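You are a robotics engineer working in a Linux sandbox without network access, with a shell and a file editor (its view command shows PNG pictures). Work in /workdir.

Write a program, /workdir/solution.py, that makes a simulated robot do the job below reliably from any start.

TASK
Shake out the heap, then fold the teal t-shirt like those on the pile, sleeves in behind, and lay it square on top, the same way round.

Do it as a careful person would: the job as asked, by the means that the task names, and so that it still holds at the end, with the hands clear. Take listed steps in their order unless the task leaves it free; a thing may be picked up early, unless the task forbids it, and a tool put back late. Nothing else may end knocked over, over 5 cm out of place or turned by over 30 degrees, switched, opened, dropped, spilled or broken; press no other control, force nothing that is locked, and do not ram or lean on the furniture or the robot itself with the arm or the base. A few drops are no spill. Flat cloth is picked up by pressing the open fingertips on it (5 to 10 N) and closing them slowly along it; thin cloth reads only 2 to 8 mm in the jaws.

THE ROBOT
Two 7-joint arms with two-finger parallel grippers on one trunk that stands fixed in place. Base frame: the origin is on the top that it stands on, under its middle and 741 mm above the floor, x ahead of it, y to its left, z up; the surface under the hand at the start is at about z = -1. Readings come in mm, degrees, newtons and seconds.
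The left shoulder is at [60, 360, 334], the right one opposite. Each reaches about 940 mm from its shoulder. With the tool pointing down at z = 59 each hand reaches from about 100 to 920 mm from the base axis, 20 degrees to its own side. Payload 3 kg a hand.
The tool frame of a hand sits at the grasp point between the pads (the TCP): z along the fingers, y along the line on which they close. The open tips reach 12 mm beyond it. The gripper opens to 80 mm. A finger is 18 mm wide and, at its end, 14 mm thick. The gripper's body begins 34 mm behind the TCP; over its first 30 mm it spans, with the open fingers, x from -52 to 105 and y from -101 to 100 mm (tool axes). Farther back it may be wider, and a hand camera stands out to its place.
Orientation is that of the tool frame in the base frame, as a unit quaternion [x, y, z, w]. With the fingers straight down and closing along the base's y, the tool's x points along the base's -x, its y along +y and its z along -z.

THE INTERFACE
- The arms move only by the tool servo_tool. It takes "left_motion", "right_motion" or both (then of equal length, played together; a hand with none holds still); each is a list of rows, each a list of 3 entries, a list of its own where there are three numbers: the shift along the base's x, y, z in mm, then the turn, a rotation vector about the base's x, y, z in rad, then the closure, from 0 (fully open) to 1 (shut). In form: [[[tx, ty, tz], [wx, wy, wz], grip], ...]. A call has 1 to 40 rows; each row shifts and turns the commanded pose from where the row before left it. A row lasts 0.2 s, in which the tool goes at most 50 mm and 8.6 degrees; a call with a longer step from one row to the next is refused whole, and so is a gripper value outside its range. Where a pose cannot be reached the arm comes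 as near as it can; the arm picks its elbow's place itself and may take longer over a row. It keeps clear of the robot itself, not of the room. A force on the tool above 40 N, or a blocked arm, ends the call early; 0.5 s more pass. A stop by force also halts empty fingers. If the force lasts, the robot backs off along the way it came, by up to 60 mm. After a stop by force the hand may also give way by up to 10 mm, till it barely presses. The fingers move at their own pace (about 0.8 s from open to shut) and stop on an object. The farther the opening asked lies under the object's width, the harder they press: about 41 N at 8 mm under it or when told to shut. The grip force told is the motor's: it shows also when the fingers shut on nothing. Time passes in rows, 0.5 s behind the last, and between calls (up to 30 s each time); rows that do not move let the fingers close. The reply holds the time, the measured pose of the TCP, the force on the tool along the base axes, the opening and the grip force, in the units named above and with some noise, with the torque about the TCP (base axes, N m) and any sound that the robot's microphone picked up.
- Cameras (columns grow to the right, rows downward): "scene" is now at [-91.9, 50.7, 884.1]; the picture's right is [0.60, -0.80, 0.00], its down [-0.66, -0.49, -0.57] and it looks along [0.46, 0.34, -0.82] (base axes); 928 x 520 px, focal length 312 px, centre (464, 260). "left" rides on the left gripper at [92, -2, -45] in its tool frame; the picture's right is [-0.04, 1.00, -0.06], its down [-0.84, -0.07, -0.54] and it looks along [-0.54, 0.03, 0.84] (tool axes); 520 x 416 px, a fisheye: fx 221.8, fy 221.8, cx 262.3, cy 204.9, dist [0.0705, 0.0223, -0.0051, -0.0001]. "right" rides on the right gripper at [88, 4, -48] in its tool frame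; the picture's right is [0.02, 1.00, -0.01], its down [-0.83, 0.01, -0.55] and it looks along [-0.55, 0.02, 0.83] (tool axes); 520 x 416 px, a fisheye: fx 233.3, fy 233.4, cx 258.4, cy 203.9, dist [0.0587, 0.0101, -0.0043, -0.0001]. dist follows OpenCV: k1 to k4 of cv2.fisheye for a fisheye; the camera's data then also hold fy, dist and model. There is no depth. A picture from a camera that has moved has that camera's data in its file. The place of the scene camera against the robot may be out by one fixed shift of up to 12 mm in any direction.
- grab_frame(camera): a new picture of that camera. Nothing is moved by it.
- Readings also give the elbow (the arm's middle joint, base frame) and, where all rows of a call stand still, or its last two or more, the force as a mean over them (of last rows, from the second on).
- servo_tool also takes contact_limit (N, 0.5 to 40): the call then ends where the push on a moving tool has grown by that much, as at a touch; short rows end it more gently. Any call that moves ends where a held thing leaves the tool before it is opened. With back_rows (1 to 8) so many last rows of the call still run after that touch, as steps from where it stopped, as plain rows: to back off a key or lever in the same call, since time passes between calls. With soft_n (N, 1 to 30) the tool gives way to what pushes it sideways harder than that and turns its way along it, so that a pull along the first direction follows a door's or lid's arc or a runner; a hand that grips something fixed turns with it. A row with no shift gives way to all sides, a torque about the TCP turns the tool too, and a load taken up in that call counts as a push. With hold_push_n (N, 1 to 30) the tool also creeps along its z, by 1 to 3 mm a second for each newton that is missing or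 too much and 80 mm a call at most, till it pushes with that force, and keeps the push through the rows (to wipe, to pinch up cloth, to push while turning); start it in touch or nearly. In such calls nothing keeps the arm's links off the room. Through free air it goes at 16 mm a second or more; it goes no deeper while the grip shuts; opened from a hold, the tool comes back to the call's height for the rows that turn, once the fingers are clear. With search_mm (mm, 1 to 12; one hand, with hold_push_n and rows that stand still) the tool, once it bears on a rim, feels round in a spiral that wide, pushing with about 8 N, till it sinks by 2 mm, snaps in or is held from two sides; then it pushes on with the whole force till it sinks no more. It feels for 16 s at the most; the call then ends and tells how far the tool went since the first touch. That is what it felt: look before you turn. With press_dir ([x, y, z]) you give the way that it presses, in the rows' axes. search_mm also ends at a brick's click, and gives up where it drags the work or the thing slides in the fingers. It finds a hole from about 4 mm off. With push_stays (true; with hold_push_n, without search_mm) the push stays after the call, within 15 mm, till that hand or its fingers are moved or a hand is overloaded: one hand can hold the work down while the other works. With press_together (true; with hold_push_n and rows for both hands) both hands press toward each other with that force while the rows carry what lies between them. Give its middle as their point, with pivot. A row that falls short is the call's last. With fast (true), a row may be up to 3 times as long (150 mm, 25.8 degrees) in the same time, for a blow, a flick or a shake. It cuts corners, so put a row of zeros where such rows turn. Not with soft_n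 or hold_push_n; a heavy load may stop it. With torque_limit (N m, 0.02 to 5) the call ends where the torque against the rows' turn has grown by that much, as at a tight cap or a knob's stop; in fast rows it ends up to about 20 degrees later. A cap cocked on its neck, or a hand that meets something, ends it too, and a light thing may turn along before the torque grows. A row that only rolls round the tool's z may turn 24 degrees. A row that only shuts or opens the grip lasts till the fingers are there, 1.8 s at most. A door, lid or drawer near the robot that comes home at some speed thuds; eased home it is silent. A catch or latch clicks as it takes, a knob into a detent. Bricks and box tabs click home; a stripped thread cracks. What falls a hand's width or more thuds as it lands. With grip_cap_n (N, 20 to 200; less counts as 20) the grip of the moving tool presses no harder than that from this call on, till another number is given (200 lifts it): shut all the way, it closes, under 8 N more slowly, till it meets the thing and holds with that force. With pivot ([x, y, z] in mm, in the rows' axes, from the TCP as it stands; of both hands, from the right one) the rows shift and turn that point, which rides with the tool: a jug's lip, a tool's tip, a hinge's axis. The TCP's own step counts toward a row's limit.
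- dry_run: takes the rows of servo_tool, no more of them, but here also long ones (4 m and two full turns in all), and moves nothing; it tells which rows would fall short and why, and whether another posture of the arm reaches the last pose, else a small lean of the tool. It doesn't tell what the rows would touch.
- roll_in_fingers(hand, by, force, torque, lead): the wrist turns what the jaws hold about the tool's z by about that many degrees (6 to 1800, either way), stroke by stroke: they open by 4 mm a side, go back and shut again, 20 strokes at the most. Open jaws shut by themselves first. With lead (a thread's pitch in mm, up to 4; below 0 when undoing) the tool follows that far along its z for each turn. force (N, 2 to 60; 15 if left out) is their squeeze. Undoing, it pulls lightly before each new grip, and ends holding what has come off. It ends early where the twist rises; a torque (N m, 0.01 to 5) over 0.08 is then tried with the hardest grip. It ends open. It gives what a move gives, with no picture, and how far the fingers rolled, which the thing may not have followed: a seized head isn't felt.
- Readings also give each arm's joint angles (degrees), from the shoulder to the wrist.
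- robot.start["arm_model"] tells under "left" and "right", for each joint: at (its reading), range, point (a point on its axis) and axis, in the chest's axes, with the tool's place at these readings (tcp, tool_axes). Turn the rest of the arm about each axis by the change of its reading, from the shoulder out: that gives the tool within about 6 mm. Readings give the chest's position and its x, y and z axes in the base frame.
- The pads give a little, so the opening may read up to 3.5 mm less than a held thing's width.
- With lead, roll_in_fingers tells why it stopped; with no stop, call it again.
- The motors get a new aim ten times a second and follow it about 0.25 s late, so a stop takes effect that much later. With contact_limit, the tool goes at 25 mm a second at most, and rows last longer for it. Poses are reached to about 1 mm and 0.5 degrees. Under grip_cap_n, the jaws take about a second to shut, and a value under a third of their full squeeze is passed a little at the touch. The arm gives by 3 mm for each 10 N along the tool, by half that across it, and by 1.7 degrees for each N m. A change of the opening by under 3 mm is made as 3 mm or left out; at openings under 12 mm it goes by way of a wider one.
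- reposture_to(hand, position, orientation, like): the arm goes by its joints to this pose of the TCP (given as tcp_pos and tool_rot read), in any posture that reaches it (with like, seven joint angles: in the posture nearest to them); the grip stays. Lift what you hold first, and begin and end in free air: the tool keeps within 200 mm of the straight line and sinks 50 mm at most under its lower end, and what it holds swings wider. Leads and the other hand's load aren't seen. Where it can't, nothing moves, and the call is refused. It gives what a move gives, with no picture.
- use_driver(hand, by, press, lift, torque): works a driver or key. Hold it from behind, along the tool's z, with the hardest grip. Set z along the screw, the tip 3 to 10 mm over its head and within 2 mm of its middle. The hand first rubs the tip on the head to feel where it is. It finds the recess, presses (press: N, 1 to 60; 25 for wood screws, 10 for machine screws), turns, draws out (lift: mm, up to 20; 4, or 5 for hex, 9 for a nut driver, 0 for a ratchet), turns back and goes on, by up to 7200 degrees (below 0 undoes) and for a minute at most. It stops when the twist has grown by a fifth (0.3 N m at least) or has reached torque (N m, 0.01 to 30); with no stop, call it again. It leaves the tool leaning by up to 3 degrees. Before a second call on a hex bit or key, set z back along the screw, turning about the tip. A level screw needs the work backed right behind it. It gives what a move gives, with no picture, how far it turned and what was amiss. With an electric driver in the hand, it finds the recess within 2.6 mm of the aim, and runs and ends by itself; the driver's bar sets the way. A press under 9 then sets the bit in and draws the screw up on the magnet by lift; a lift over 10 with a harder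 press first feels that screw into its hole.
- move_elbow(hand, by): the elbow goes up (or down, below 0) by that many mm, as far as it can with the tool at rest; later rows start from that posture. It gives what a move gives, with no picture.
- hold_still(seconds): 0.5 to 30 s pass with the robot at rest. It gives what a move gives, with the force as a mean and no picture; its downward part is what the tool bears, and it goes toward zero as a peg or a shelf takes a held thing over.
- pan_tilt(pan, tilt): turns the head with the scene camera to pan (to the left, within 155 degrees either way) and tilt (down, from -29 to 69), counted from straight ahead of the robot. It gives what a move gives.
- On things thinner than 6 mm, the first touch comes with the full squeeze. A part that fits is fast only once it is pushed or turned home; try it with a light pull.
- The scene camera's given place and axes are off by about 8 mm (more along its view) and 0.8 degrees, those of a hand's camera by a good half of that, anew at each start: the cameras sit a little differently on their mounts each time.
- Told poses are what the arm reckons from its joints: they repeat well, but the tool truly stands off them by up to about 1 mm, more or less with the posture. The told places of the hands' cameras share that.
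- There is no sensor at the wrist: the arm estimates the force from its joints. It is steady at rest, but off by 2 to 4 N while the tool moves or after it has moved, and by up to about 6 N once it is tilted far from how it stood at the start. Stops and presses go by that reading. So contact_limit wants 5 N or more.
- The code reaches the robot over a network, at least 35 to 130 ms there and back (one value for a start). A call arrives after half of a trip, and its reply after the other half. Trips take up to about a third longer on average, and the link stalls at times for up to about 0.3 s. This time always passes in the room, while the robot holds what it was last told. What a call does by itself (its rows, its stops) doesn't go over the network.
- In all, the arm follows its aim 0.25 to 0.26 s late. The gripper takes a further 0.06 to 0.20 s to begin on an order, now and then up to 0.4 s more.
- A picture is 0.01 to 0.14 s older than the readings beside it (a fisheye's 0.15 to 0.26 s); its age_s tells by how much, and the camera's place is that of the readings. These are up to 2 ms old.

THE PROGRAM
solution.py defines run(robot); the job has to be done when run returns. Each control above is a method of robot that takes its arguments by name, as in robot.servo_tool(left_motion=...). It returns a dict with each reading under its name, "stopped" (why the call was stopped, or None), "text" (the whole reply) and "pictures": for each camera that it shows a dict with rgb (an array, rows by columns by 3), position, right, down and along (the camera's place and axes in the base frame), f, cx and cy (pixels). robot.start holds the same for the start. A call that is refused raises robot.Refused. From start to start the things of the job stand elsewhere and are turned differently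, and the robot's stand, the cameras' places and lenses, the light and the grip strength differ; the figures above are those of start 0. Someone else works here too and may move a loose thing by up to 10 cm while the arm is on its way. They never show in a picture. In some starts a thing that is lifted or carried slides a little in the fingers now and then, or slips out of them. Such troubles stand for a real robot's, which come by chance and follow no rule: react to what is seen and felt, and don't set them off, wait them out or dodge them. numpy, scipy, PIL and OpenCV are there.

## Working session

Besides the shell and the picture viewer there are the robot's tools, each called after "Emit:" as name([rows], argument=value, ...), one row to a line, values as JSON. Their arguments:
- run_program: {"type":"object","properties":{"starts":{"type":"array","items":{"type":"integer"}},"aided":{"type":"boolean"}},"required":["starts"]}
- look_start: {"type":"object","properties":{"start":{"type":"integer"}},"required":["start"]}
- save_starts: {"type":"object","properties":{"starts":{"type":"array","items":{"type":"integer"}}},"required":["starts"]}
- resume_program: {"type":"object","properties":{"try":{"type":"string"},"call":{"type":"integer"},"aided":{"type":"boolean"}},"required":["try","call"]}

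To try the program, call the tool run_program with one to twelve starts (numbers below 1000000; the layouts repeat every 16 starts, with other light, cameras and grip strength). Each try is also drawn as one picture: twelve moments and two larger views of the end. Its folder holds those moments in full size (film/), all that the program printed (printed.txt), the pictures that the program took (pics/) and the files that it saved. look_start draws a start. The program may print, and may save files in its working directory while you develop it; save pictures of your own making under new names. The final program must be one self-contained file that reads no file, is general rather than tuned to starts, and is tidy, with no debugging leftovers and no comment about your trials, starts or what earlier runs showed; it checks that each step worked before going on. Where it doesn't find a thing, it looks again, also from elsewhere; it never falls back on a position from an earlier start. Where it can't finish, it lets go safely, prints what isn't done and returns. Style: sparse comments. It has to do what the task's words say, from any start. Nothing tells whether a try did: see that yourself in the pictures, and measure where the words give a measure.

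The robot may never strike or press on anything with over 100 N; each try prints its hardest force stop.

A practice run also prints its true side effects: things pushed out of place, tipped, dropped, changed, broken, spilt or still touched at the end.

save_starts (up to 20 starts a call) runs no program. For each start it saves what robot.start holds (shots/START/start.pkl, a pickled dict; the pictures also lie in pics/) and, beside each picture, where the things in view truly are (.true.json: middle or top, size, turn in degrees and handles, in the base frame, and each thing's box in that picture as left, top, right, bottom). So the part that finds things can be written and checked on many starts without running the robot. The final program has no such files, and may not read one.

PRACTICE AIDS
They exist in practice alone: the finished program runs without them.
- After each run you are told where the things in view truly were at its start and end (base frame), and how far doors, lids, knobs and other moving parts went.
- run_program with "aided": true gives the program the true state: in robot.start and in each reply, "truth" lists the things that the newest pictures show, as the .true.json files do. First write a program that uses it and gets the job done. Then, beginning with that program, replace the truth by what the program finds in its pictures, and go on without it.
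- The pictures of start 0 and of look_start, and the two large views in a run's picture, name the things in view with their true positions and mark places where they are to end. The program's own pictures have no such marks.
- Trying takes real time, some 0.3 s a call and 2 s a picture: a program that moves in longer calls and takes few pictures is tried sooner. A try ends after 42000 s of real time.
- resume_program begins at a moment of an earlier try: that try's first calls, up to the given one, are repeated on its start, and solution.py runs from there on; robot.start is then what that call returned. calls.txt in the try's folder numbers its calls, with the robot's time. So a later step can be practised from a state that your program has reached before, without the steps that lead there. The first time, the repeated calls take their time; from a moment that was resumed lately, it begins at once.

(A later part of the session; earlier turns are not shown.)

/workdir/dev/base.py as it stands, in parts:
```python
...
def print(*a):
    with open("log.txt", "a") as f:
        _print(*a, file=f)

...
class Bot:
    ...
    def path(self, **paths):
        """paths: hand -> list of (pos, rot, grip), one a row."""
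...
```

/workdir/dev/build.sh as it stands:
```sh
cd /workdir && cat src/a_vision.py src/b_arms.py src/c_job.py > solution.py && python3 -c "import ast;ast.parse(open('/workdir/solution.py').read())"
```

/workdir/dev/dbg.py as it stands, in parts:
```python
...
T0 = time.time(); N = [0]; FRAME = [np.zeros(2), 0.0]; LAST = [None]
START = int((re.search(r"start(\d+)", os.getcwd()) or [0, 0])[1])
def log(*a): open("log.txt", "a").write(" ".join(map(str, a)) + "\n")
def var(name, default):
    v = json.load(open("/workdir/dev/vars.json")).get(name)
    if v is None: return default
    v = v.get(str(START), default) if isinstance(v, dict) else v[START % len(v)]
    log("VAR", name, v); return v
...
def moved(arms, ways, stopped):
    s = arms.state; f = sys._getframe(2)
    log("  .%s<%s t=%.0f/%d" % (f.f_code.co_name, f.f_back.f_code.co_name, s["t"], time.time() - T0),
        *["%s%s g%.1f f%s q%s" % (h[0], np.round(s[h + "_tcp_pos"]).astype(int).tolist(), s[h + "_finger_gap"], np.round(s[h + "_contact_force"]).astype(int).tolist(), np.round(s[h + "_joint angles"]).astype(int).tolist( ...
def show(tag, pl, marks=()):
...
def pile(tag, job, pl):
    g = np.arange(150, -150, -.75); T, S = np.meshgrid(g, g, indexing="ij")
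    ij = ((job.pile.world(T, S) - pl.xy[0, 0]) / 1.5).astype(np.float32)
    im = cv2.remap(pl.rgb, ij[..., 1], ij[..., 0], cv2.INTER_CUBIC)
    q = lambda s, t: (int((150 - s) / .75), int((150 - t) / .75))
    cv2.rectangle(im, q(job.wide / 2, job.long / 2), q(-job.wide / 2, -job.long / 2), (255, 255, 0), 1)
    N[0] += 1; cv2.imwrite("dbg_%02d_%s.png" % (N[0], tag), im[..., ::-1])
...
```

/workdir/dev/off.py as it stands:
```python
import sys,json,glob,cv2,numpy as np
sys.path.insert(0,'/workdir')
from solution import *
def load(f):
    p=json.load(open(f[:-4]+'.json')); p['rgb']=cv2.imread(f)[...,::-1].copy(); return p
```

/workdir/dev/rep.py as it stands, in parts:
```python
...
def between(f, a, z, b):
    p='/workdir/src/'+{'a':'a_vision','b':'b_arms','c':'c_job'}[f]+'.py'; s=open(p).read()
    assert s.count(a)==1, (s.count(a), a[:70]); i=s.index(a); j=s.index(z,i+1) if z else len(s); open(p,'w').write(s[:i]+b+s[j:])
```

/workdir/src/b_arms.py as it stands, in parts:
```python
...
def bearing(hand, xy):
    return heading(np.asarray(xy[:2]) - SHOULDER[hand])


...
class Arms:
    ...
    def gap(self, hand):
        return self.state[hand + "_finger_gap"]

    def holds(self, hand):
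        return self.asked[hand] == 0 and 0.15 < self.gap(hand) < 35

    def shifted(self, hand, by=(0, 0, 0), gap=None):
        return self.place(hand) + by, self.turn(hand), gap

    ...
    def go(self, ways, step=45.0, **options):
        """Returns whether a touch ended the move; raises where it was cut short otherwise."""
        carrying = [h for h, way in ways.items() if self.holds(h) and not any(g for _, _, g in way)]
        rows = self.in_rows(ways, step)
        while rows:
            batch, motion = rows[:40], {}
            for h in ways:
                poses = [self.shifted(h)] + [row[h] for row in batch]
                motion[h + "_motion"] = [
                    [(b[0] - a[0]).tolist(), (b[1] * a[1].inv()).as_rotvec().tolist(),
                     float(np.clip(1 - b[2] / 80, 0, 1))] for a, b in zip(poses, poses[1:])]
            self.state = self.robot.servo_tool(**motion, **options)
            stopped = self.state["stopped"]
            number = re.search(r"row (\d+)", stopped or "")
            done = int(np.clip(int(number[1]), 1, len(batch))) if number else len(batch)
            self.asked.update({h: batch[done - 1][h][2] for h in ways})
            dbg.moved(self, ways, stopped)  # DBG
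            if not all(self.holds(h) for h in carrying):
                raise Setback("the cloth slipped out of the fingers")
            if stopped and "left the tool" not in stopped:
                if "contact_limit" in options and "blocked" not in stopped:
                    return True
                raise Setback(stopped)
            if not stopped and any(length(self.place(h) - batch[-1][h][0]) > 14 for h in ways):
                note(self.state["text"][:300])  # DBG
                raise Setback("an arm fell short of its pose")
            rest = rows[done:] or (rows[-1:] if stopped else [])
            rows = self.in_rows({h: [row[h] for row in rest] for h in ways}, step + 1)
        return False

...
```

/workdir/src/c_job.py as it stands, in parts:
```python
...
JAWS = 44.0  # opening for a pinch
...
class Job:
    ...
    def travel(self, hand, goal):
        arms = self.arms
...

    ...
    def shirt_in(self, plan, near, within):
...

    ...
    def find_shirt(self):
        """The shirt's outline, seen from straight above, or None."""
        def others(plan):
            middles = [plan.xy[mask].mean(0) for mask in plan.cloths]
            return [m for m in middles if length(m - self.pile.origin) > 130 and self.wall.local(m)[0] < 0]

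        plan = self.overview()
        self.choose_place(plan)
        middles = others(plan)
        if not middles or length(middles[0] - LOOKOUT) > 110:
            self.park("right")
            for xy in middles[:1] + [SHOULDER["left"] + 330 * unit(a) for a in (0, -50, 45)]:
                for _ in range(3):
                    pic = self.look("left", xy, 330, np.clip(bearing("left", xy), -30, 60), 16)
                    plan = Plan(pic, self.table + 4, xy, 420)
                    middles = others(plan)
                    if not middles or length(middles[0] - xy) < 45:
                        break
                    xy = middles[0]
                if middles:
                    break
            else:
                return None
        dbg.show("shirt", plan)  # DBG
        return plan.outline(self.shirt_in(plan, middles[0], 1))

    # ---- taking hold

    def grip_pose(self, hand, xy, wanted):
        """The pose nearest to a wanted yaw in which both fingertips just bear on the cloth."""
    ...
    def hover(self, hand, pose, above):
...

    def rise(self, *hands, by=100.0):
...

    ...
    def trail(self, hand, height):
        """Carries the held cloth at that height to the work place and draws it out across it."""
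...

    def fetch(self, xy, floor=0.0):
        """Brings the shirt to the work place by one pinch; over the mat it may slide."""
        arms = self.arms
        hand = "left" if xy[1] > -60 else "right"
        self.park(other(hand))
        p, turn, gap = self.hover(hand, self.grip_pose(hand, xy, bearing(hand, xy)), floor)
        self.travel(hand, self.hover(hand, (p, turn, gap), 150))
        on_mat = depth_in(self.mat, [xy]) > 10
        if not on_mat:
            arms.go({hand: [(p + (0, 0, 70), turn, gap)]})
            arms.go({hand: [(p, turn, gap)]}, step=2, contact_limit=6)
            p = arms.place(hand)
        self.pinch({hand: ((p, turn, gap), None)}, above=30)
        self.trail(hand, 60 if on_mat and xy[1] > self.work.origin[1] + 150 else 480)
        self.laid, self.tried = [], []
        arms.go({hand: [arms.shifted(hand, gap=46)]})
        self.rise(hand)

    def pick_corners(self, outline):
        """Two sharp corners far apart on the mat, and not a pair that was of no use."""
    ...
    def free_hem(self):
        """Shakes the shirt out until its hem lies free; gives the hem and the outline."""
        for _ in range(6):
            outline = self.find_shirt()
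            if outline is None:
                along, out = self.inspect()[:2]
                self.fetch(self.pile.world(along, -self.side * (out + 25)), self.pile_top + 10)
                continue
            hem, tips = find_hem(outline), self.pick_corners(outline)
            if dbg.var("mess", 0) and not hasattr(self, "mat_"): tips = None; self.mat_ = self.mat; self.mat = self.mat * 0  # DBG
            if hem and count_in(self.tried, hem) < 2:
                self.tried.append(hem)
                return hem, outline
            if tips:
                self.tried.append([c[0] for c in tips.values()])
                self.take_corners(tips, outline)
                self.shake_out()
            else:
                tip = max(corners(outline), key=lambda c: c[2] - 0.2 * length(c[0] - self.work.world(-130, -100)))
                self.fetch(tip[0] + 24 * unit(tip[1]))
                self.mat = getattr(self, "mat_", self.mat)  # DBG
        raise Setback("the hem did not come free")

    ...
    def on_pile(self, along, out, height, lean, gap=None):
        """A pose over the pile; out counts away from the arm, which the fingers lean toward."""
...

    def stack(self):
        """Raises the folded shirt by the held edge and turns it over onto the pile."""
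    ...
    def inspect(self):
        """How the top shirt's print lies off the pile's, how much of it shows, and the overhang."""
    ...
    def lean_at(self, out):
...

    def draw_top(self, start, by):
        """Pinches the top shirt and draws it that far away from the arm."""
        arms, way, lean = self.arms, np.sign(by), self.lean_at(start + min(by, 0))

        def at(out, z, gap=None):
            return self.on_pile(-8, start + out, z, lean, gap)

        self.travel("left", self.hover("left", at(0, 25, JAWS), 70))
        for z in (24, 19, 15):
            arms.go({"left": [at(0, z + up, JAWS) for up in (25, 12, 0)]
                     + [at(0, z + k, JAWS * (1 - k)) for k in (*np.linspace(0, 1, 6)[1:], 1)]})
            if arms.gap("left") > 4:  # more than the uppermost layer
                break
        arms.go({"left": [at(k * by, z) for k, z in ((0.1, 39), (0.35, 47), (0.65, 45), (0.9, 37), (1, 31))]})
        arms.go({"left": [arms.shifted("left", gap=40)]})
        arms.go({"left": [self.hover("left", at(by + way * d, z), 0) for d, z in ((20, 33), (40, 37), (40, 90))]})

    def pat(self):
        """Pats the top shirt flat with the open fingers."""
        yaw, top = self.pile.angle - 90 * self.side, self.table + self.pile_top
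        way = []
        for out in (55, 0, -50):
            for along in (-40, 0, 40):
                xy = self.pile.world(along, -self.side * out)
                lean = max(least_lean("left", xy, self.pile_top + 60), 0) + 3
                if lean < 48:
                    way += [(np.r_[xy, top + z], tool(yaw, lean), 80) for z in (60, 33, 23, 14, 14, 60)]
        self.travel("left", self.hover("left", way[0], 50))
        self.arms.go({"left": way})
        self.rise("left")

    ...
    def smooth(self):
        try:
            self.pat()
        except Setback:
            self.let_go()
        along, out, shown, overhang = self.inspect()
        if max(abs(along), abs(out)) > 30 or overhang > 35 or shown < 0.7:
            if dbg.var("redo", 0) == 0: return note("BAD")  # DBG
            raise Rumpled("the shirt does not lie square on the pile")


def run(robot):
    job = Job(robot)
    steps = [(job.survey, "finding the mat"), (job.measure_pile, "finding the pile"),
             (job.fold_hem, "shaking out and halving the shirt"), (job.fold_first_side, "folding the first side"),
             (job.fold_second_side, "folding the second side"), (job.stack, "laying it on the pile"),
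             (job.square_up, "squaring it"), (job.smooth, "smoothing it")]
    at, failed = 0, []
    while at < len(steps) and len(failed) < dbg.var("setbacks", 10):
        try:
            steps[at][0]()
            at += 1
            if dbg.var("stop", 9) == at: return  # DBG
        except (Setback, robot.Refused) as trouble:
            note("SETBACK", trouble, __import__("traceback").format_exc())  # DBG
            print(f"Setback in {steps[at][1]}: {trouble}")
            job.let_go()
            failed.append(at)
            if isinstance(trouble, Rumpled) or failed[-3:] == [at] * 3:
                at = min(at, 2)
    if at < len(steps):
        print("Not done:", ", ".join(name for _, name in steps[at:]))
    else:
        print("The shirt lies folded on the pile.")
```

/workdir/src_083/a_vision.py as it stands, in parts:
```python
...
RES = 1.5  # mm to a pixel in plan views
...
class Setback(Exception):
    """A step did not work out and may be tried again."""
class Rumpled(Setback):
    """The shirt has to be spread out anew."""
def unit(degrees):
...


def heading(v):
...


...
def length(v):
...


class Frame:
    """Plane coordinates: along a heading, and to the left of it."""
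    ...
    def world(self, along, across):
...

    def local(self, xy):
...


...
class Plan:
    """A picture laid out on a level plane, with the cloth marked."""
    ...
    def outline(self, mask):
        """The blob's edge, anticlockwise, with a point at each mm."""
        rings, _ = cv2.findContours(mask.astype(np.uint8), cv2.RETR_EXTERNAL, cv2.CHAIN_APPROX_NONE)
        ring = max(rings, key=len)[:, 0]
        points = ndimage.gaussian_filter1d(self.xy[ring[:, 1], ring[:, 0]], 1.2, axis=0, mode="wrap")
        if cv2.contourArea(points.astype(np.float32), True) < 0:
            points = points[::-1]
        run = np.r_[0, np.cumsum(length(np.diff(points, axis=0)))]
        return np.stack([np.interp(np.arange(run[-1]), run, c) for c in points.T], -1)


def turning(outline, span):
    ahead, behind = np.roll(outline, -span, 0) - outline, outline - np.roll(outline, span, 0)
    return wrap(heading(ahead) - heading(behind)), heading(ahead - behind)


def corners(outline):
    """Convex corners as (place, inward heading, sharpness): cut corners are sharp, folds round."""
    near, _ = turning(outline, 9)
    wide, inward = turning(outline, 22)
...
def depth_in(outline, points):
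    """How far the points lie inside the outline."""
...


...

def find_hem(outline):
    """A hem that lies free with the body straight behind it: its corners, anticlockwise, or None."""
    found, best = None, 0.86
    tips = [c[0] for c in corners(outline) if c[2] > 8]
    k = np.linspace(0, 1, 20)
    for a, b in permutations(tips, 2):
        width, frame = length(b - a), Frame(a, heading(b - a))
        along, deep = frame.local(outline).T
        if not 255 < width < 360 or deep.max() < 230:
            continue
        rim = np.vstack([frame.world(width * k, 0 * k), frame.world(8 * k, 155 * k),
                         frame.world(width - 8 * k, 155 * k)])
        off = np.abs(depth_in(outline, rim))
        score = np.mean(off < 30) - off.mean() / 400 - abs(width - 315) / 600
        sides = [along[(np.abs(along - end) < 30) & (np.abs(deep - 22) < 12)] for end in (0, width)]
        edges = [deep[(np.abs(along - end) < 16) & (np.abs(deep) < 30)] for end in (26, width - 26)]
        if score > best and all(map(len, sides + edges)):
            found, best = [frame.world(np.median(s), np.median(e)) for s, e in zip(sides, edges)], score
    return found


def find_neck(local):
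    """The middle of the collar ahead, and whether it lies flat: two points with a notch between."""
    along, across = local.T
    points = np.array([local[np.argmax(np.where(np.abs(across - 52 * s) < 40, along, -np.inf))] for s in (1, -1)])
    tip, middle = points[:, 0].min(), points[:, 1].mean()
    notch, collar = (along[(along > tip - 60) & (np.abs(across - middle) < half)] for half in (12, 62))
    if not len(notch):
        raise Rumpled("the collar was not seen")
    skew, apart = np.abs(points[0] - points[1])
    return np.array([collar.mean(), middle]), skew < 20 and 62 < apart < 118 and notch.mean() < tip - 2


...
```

View /tmp/a.png

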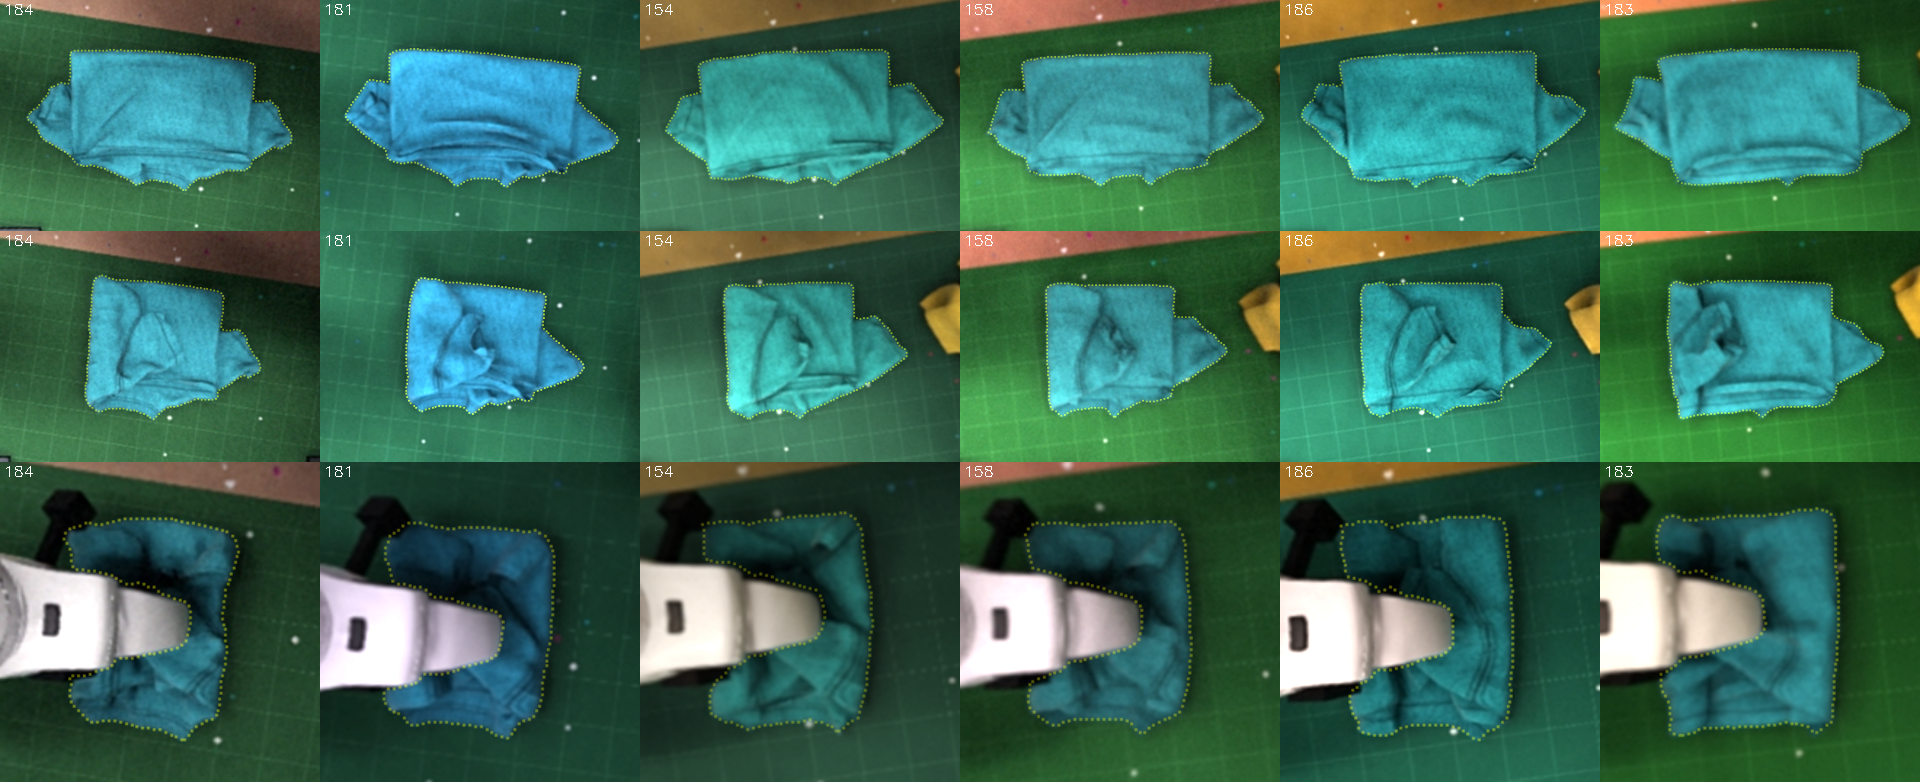

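```bash
cd /workdir && bash dev/build.sh && cat > dev/stitch.py <<'E'
import sys,os; sys.path.insert(0,'/workdir/dev')
from off import *
def strip(plan,o):
    s=ndimage.gaussian_filter1d(o,6,axis=0,mode='wrap')
    n=unit(heading(np.roll(s,-8,0)-np.roll(s,8,0))+90).T
    d=np.arange(-4,40.)
    pts=(s[:,None]+d[None,:,None]*n[:,None]-plan.xy[0,0])/RES
    g=np.log(plan.rgb[...,1:].mean(2)+5)
    return ndimage.map_coordinates(g,[pts[...,0],pts[...,1]],order=1)
ims=[]
L=[('083_start161',n) for n in (63,124,274,296,392,445,541)]
for s in range(176,188):
    fs=sorted(glob.glob(f'runs/088_start{s}/pics/*_right.png')); fs=[f for f in fs if load(f)['position'][2]>400 and int(os.path.basename(f)[:3])>45]
    L.append((f'088_start{s}',int(os.path.basename(fs[0])[:3])))
for d,n in L:
    pl=Plan(load(f'runs/{d}/pics/{n:03d}_right.png'),0,(400,100),450)
    m=min(pl.cloths,key=lambda m:length(pl.xy[m].mean(0)-(350,50)))
    S=strip(pl,pl.outline(m)); S=ndimage.gaussian_filter1d(S,4,axis=0,mode='wrap'); S=S-np.median(S[:,8:],1)[:,None]
    im=np.zeros((48,1700),'u1'); T=np.clip(128+S.T*500,0,255)[:,:1700]; im[:44,:T.shape[1]]=T; ims.append(im)
cv2.imwrite('/tmp/a.png',np.vstack(ims))
E
python3 dev/stitch.py
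```

```text
(no output)
```

View /tmp/a.png

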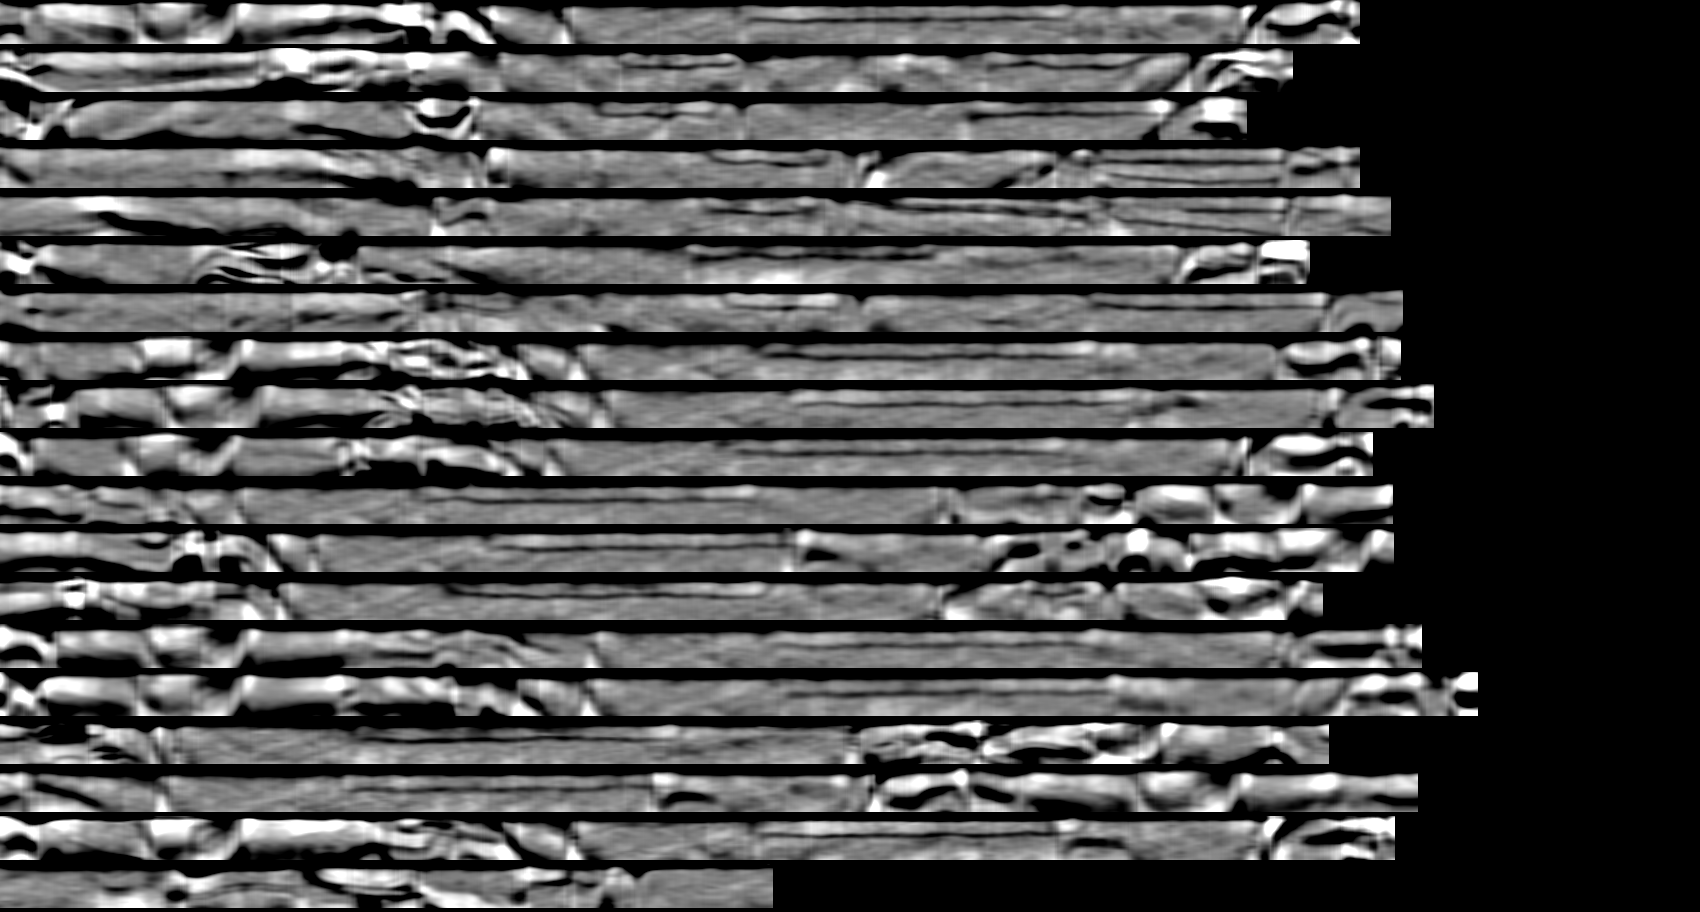

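```bash
cd /workdir && python3 - <<'E'
import sys; sys.path.insert(0,'dev'); from rep import *
rep('a','''        return np.stack([np.interp(np.arange(run[-1]), run, c) for c in points.T], -1)
''','''        return np.stack([np.interp(np.arange(run[-1]), run, c) for c in points.T], -1)

    def sewn(self, outline):
        """Where a dark line of stitches runs beside the edge, as along the hem and the cuffs."""
        edge = ndimage.gaussian_filter1d(outline, 6, axis=0, mode="wrap")
        inward = unit(heading(np.roll(edge, -8, 0) - np.roll(edge, 8, 0)) + 90).T
        points = (np.array([edge + d * inward for d in range(5, 25)]) - self.xy[0, 0]) / RES
        strip = ndimage.map_coordinates(np.log(self.rgb[..., 1:].mean(2) + 5), points.transpose(2, 0, 1), order=1)
        strip = ndimage.gaussian_filter1d(strip, 6, mode="wrap")
        return np.max(np.minimum(strip[:-10], strip[10:]) - strip[5:-5], 0) > 0.035
''')
E
bash dev/build.sh; nproc; cat > dev/mkhem.py <<'E'
import sys,os,pickle; sys.path.insert(0,'/workdir/dev')
from off import *
from multiprocessing import Pool
def one(f):
    try:
        p=json.load(open(f[:-4]+'.json'))
        if p['position'][2]<400 or length(np.array(p['position'][:2])-(350,50))>40 or int(os.path.basename(f).split('_')[0])<42: return
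        pl=Plan(load(f),p['position'][2]-428,(400,100),450)
        m=min(pl.cloths,key=lambda m:length(pl.xy[m].mean(0)-(350,50)))
        if length(pl.xy[m].mean(0)-(350,50))>200: return
        o=pl.outline(m)
        return f,o,pl.sewn(o),cv2.imencode('.jpg',pl.rgb[::-1,::-1,::-1])[1],pl.xy[-1,-1]
    except Exception as e: return
fs=[f for d in sorted(glob.glob('/workdir/runs/*')) if int(os.path.basename(d)[:3])>=55 for f in sorted(glob.glob(d+'/pics/*_right.png'))]
cv2.setNumThreads(1)
R=[r for r in Pool(4).map(one,fs,8) if r]
pickle.dump(R,open('/tmp/hems.pkl','wb')); print(len(fs),len(R))
E
time python3 dev/mkhem.py
```

```text
2
1629 609
real	0m24.246s
user	0m44.998s
sys	0m2.351s
```

```bash
cd /workdir && cat > dev/evhem.py <<'E'
import sys,os,pickle; sys.path.insert(0,'/workdir/dev')
from off import *
R=pickle.load(open('/tmp/hems.pkl','rb'))
def cands(outline,sewn):
    out=[]; k=np.linspace(0,1,20)
    tips=[c for c in corners(outline) if c[2]>-100]
    for ca,cb in permutations(tips,2):
        a,b=ca[0],cb[0]
        width,frame=length(b-a),Frame(a,heading(b-a))
        along,deep=frame.local(outline).T
        if not 200<width<360: continue
        rim=np.vstack([frame.world(width*k,0*k),frame.world(8*k,155*k),frame.world(width-8*k,155*k)])
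        off=np.abs(depth_in(outline,rim))
        if np.mean(off[:20]<30)<.8 or deep.max()<150: continue
        score=np.mean(off<30)-off.mean()/400-abs(width-315)/600
        on=(along>0)&(along<width)&(np.abs(deep)<30)
        out.append(dict(a=a,b=b,w=width,shape=score,sewn=sewn[on].sum(),depth=deep.max(),sharp=min(ca[2],cb[2])))
    return out
if __name__=='__main__':
    C=[cands(r[1],r[2]) for r in R]; pickle.dump(C,open('/tmp/cands.pkl','wb'))
    old=lambda cs:max([c for c in cs if c['w']>255 and c['depth']>=230 and c['sharp']>8 and c['shape']>.86],key=lambda c:c['shape'],default=None)
    O=[old(cs) for cs in C]
    s=np.array([o['sewn'] for o in O if o]); print(len(s),np.histogram(s,np.arange(0,361,20))[0])
    s=np.array([max([c['sewn'] for c in cs if c['depth']>=240],default=0) for cs,o in zip(C,O) if not o]); print(len(s),np.histogram(s,np.arange(0,361,20))[0])
E
python3 dev/evhem.py
```

```text
181 [  0   3   1   1   2   1   1   1   2   5   0   0   1   1  32 108  22   0]
428 [89  9 13 29 47 47 47 56 27 24 12  7  9  5  5  2  0  0]
```

```bash
cd /workdir && cat > dev/showhem.py <<'E'
import sys,os,pickle; sys.path.insert(0,'/workdir/dev')
from off import *
R=pickle.load(open('/tmp/hems.pkl','rb')); C=pickle.load(open('/tmp/cands.pkl','rb'))
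old=lambda cs:max([c for c in cs if c['w']>255 and c['depth']>=230 and c['sharp']>8 and c['shape']>.86],key=lambda c:c['shape'],default=None)
def tile(r,c,w=190):
    im=cv2.imdecode(r[3],1); im=np.clip(im*np.clip(170/np.percentile(im[...,1],90),1,2.5),0,255).astype('u1')
    P=lambda p:tuple(int(v) for v in ((r[4]-p)/1.5)[::-1])
    for p in r[1][r[2]]: cv2.circle(im,P(p),1,(0,255,255),-1)
    if c:
        for p in (c['a'],c['b']): cv2.circle(im,P(p),7,(0,0,255),2)
    im=cv2.resize(cv2.getRectSubPix(im,(380,380),P((r[1].min(0)+r[1].max(0))/2)),(w,w),interpolation=cv2.INTER_AREA)
    cv2.putText(im,r[0].split('/')[3].replace('start','')+':'+r[0].split('/')[-1].split('_')[0],(2,12),0,.4,(255,255,255))
    if c: cv2.putText(im,'w%d s%d sh%d d%d'%(c['w'],c['sewn'],100*c['shape'],c['depth']),(2,w-4),0,.4,(255,255,255))
    return im
def sheet(ims,c=10):
    while len(ims)%c: ims.append(ims[0]*0)
    cv2.imwrite('/tmp/a.png',np.vstack([np.hstack(ims[i:i+c]) for i in range(0,len(ims),c)]))
if __name__=='__main__':
    ims=[tile(r,old(cs)) for r,cs in zip(R,C) if old(cs) and old(cs)['sewn']<280]
    while len(ims)%10: ims.append(ims[0]*0)
    for r,cs in zip(R,C):
        c=max([c for c in cs if c['depth']>=240],key=lambda c:c['sewn'],default=None)
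        if not old(cs) and c and c['sewn']>=195: ims.append(tile(r,c))
    sheet(ims[:60])
E
python3 dev/showhem.py
```

```text
(no output)
```

View /tmp/a.png

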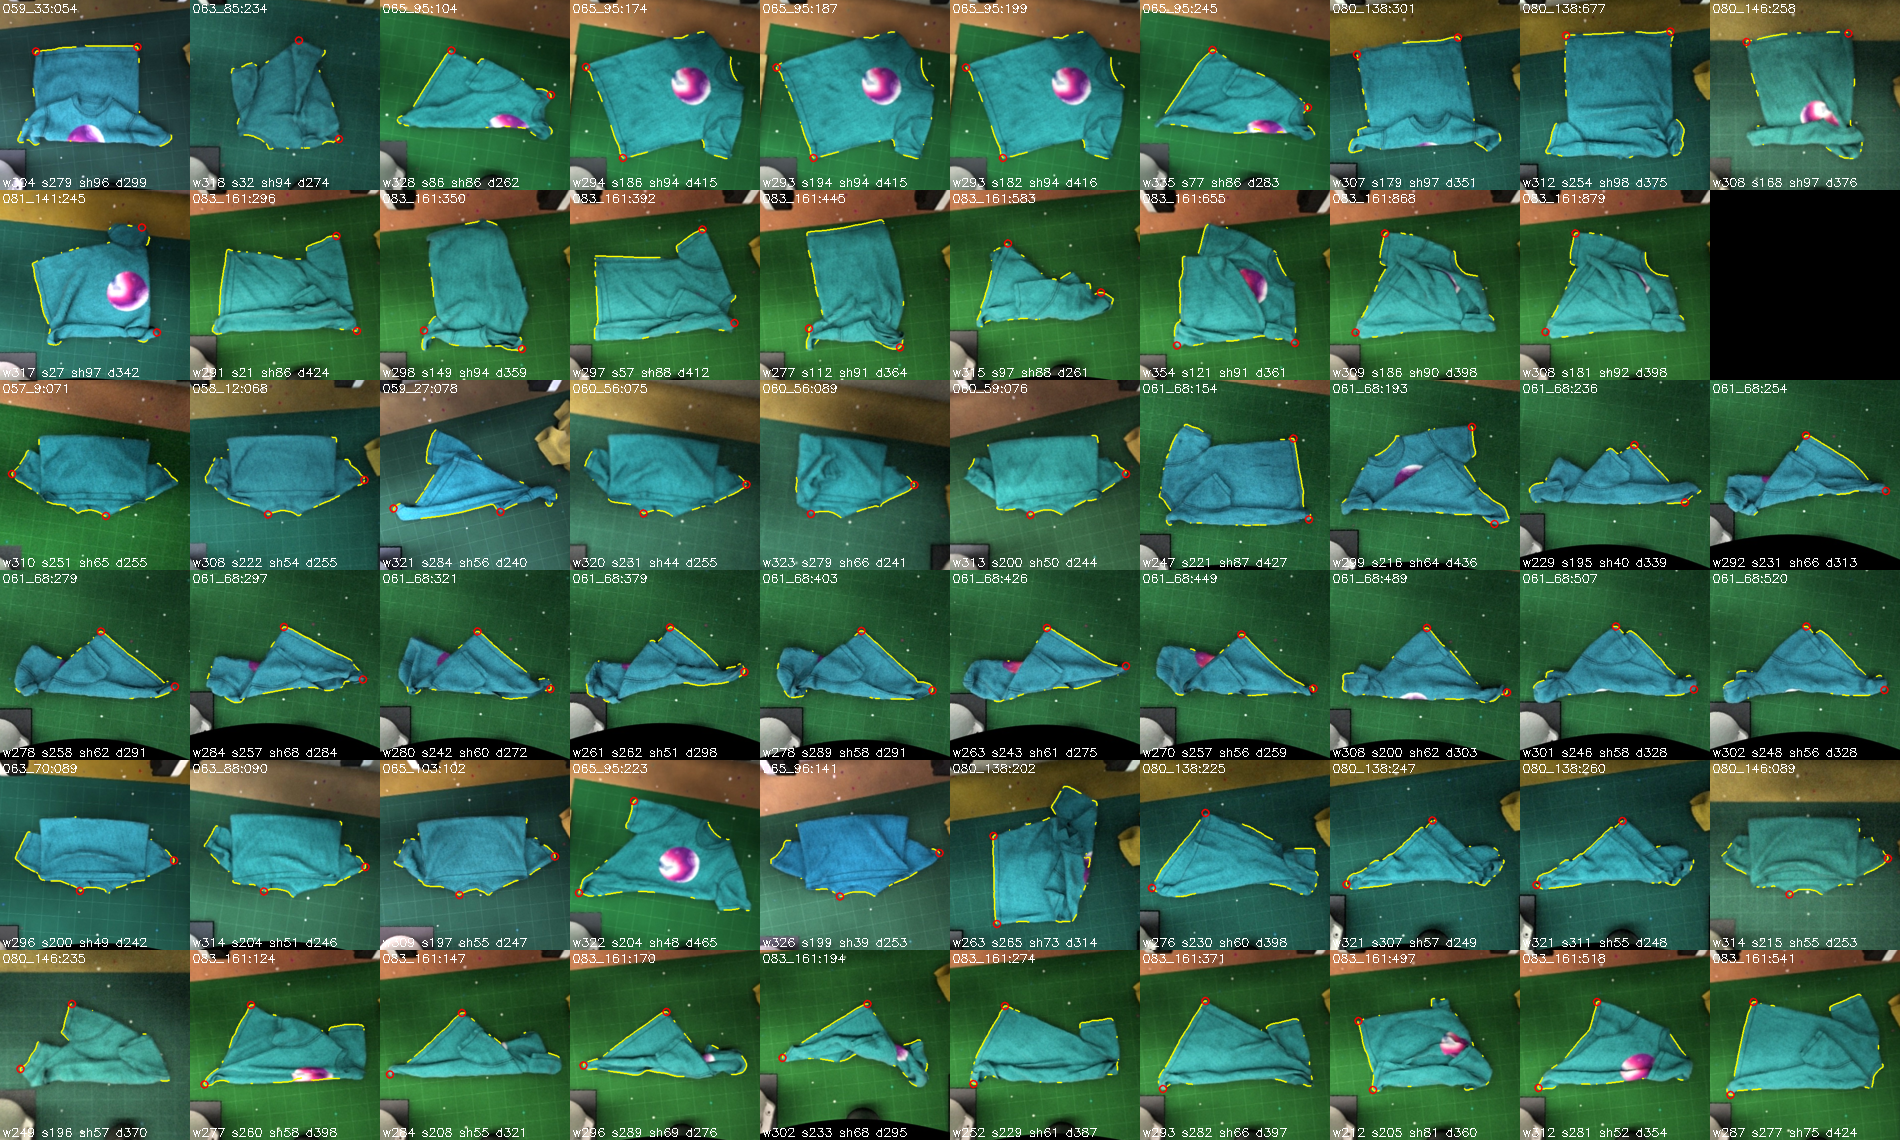

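```bash
cd /workdir && python3 - <<'E'
import sys; sys.path.insert(0,'dev'); from rep import *
between('a','def find_hem(outline):','def find_neck','''def find_hem(outline, sewn):
    """A long, straight, sewn edge with the body behind it: its corners, anticlockwise, or None."""
    found, best = None, 0
    k = np.linspace(0, 1, 20)
    for a, b in permutations([c[0] for c in corners(outline) if c[2] > 8], 2):
        width, frame = length(b - a), Frame(a, heading(b - a))
        along, deep = frame.local(outline).T
        if not 240 < width < 360 or deep.max() < 230:
            continue
        rim = np.vstack([frame.world(width * k, 0 * k), frame.world(8 * k, 155 * k),
                         frame.world(width - 8 * k, 155 * k)])
        off = np.abs(depth_in(outline, rim))
        square = np.mean(off < 30) - off.mean() / 400 - abs(width - 315) / 600
        seam = np.mean(sewn[(along >= 0) & (along <= width) & (np.abs(deep) < 30)])
        sides = [along[(np.abs(along - end) < 30) & (np.abs(deep - 22) < 12)] for end in (0, width)]
        edges = [deep[(np.abs(along - end) < 16) & (np.abs(deep) < 30)] for end in (26, width - 26)]
        if square > max(best, 0.86) and seam > 0.5 and all(map(len, sides + edges)):
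            found, best = [frame.world(np.median(s), np.median(e)) for s, e in zip(sides, edges)], square
        elif square > best and seam > 0.7 and np.mean(off[:20] < 18) > 0.8 and deep.max() > 258:
            found, best = [a, b], min(square, 0.86)
    return found


''')
rep('c','''        """The shirt's outline, seen from straight above, or None."""''','''        """The shirt's outline, seen from straight above, and its hem; None for what is not found."""''')
rep('c','''            else:
                return None
        dbg.show("shirt", plan)  # DBG
        return plan.outline(self.shirt_in(plan, middles[0], 1))
''','''            else:
                return None, None
        outline = plan.outline(self.shirt_in(plan, middles[0], 1))
        dbg.show("shirt", plan, find_hem(outline, plan.sewn(outline)) or [])  # DBG
        return outline, find_hem(outline, plan.sewn(outline))
''')
rep('c','''            outline = self.find_shirt()
            if outline is None:
                along, out = self.inspect()[:2]
                self.fetch(self.pile.world(along, -self.side * (out + 25)), self.pile_top + 10)
                continue
            hem, tips = find_hem(outline), self.pick_corners(outline)
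''','''            outline, hem = self.find_shirt()
            if outline is None:
                self.pinch_top(np.clip(self.inspect()[1] + 25, -20, 60))
                self.bring("left", 480)
                continue
            tips = self.pick_corners(outline)
''')
rep('c','''    def fetch(self, xy, floor=0.0):''','''    def bring(self, hand, height):
        self.trail(hand, height)
        self.laid, self.tried = [], []
        self.arms.go({hand: [self.arms.shifted(hand, gap=46)]})
        self.rise(hand)

    def fetch(self, xy):''')
rep('c','''self.hover(hand, self.grip_pose(hand, xy, bearing(hand, xy)), floor)''','''self.grip_pose(hand, xy, bearing(hand, xy))''')
rep('c','''        self.trail(hand, 60 if on_mat and xy[1] > self.work.origin[1] + 150 else 480)
        self.laid, self.tried = [], []
        arms.go({hand: [arms.shifted(hand, gap=46)]})
        self.rise(hand)
''','''        self.bring(hand, 60 if on_mat and xy[1] > self.work.origin[1] + 150 else 480)
''')
between('c','    def draw_top(self, start, by):','    def pat(self):','''    def pinch_top(self, out, least=0.0):
        """Pinches the shirt on top of the pile; gives the lean of the fingers."""
        lean = max(self.lean_at(out), least)
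        self.travel("left", self.hover("left", self.on_pile(-8, out, 25, lean, JAWS), 70))
        for z in (24, 19, 15):
            stops = [(z + up, JAWS) for up in (25, 12, 0)] + [(z + k / 5, JAWS * (1 - k / 5)) for k in (1, 2, 3, 4, 5, 5)]
            self.arms.go({"left": [self.on_pile(-8, out, height, lean, gap) for height, gap in stops]})
            if self.arms.gap("left") > 4:  # more than the uppermost layer
                break
        if not self.arms.holds("left"):
            raise Setback("the fingers closed on nothing")
        return lean

    def draw_top(self, start, by):
        """Pinches the top shirt and draws it that far away from the arm."""
        arms, way = self.arms, np.sign(by)
        lean = self.pinch_top(start, self.lean_at(start + by))

        def at(out, z):
            return self.on_pile(-8, start + out, z, lean)

        arms.go({"left": [at(k * by, z) for k, z in ((0.1, 39), (0.35, 47), (0.65, 45), (0.9, 37), (1, 31))]})
        arms.go({"left": [arms.shifted("left", gap=40)]})
        arms.go({"left": [self.hover("left", at(by + way * d, z), 0) for d, z in ((20, 33), (40, 37), (40, 90))]})

''')
E
bash dev/build.sh; python3 - <<'E'
import sys; sys.path.insert(0,'/workdir/dev')
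from showhem import *
ims=[]; same=0
for r,cs in zip(R,C):
    h=find_hem(r[1],r[2]); o=old(cs)
    if h and o and length(h[0]-o['a'])<35 and length(h[1]-o['b'])<35 and o['sewn']>250: same+=1; continue
    if h: ims.append(tile(r,dict(a=h[0],b=h[1],w=length(h[0]-h[1]),sewn=0,shape=0,depth=0)))
    elif o and o['sewn']>160: print('lost',r[0])
print(same,len(ims)); sheet(ims[:50])
E
```

```text
164 31
```

View /tmp/a.png

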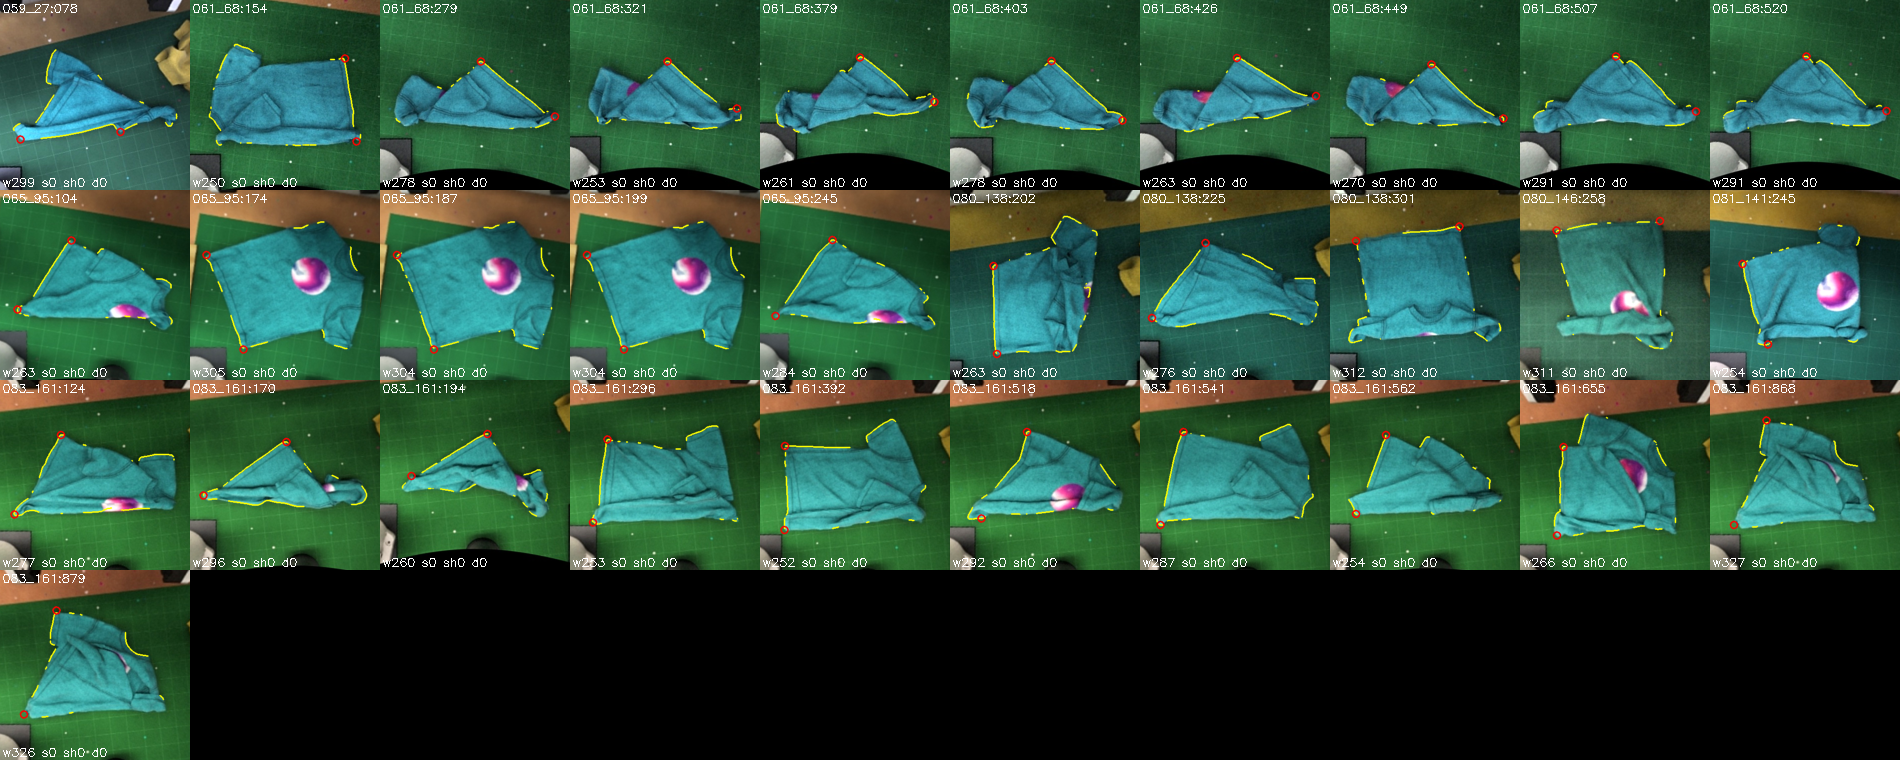

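```bash
cd /workdir && cat >> dev/dbg.py <<'E'
COUNT = {}; VARS = json.load(open("/workdir/dev/vars.json")); _moved = moved
def once(name):
    if START in VARS.get(name, []) and name not in COUNT:
        COUNT[name] = 1; return True
def inject(arms):
    if time.time() - T0 > json.load(open("/workdir/dev/vars.json")).get("limit", 99999): raise RuntimeError("debug time limit")
    f = sys._getframe(2); key = f.f_code.co_name + "<" + f.f_back.f_code.co_name
    COUNT[key] = COUNT.get(key, 0) + 1
    s = VARS.get("slip", {}).get(str(START))
    if s and s[0] == key and s[1] == COUNT[key]:
        z = [0, 0, 0]; log("INJECT", s)
        arms.state = arms.robot.servo_tool(**{s[2] + "_motion": [[z, z, 0.0]] * 6 + [[z, z, 1.0]] * 2})
E
python3 - <<'E'
import sys; sys.path.insert(0,'dev'); from rep import *
rep('b','''            dbg.moved(self, ways, stopped)  # DBG
''','''            dbg.moved(self, ways, stopped); dbg.inject(self)  # DBG
''')
rep('c','''        along, out, shown, overhang = self.inspect()
''','''        along, out, shown, overhang = self.inspect()
        if dbg.once("again"): raise Rumpled("forced")  # DBG
''')
import json
json.dump({"setbacks":[6],"limit":8400,"again":[195],"slip":{
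"188":["draw_taut<hang",1,"left"],"189":["draw_taut<hang",1,"right"],"190":["draw<fold_hem",2,"left"],"191":["lay_out<fold_hem",1,"right"],
"192":["stack<run",1,"left"],"193":["lay_on_pile<stack",2,"left"],"194":["rise<hang",1,"right"],"196":["hang<shake_out",2,"left"],
"197":["lay_over<fold_second_side",1,"left"],"198":["lay_over<fold_first_side",1,"left"]}},open('dev/vars.json','w'))
E
bash dev/build.sh; python3 dev/lint.py | tail
```

```text
unused globals set()
Job missing set() unused {'mat_'}
```

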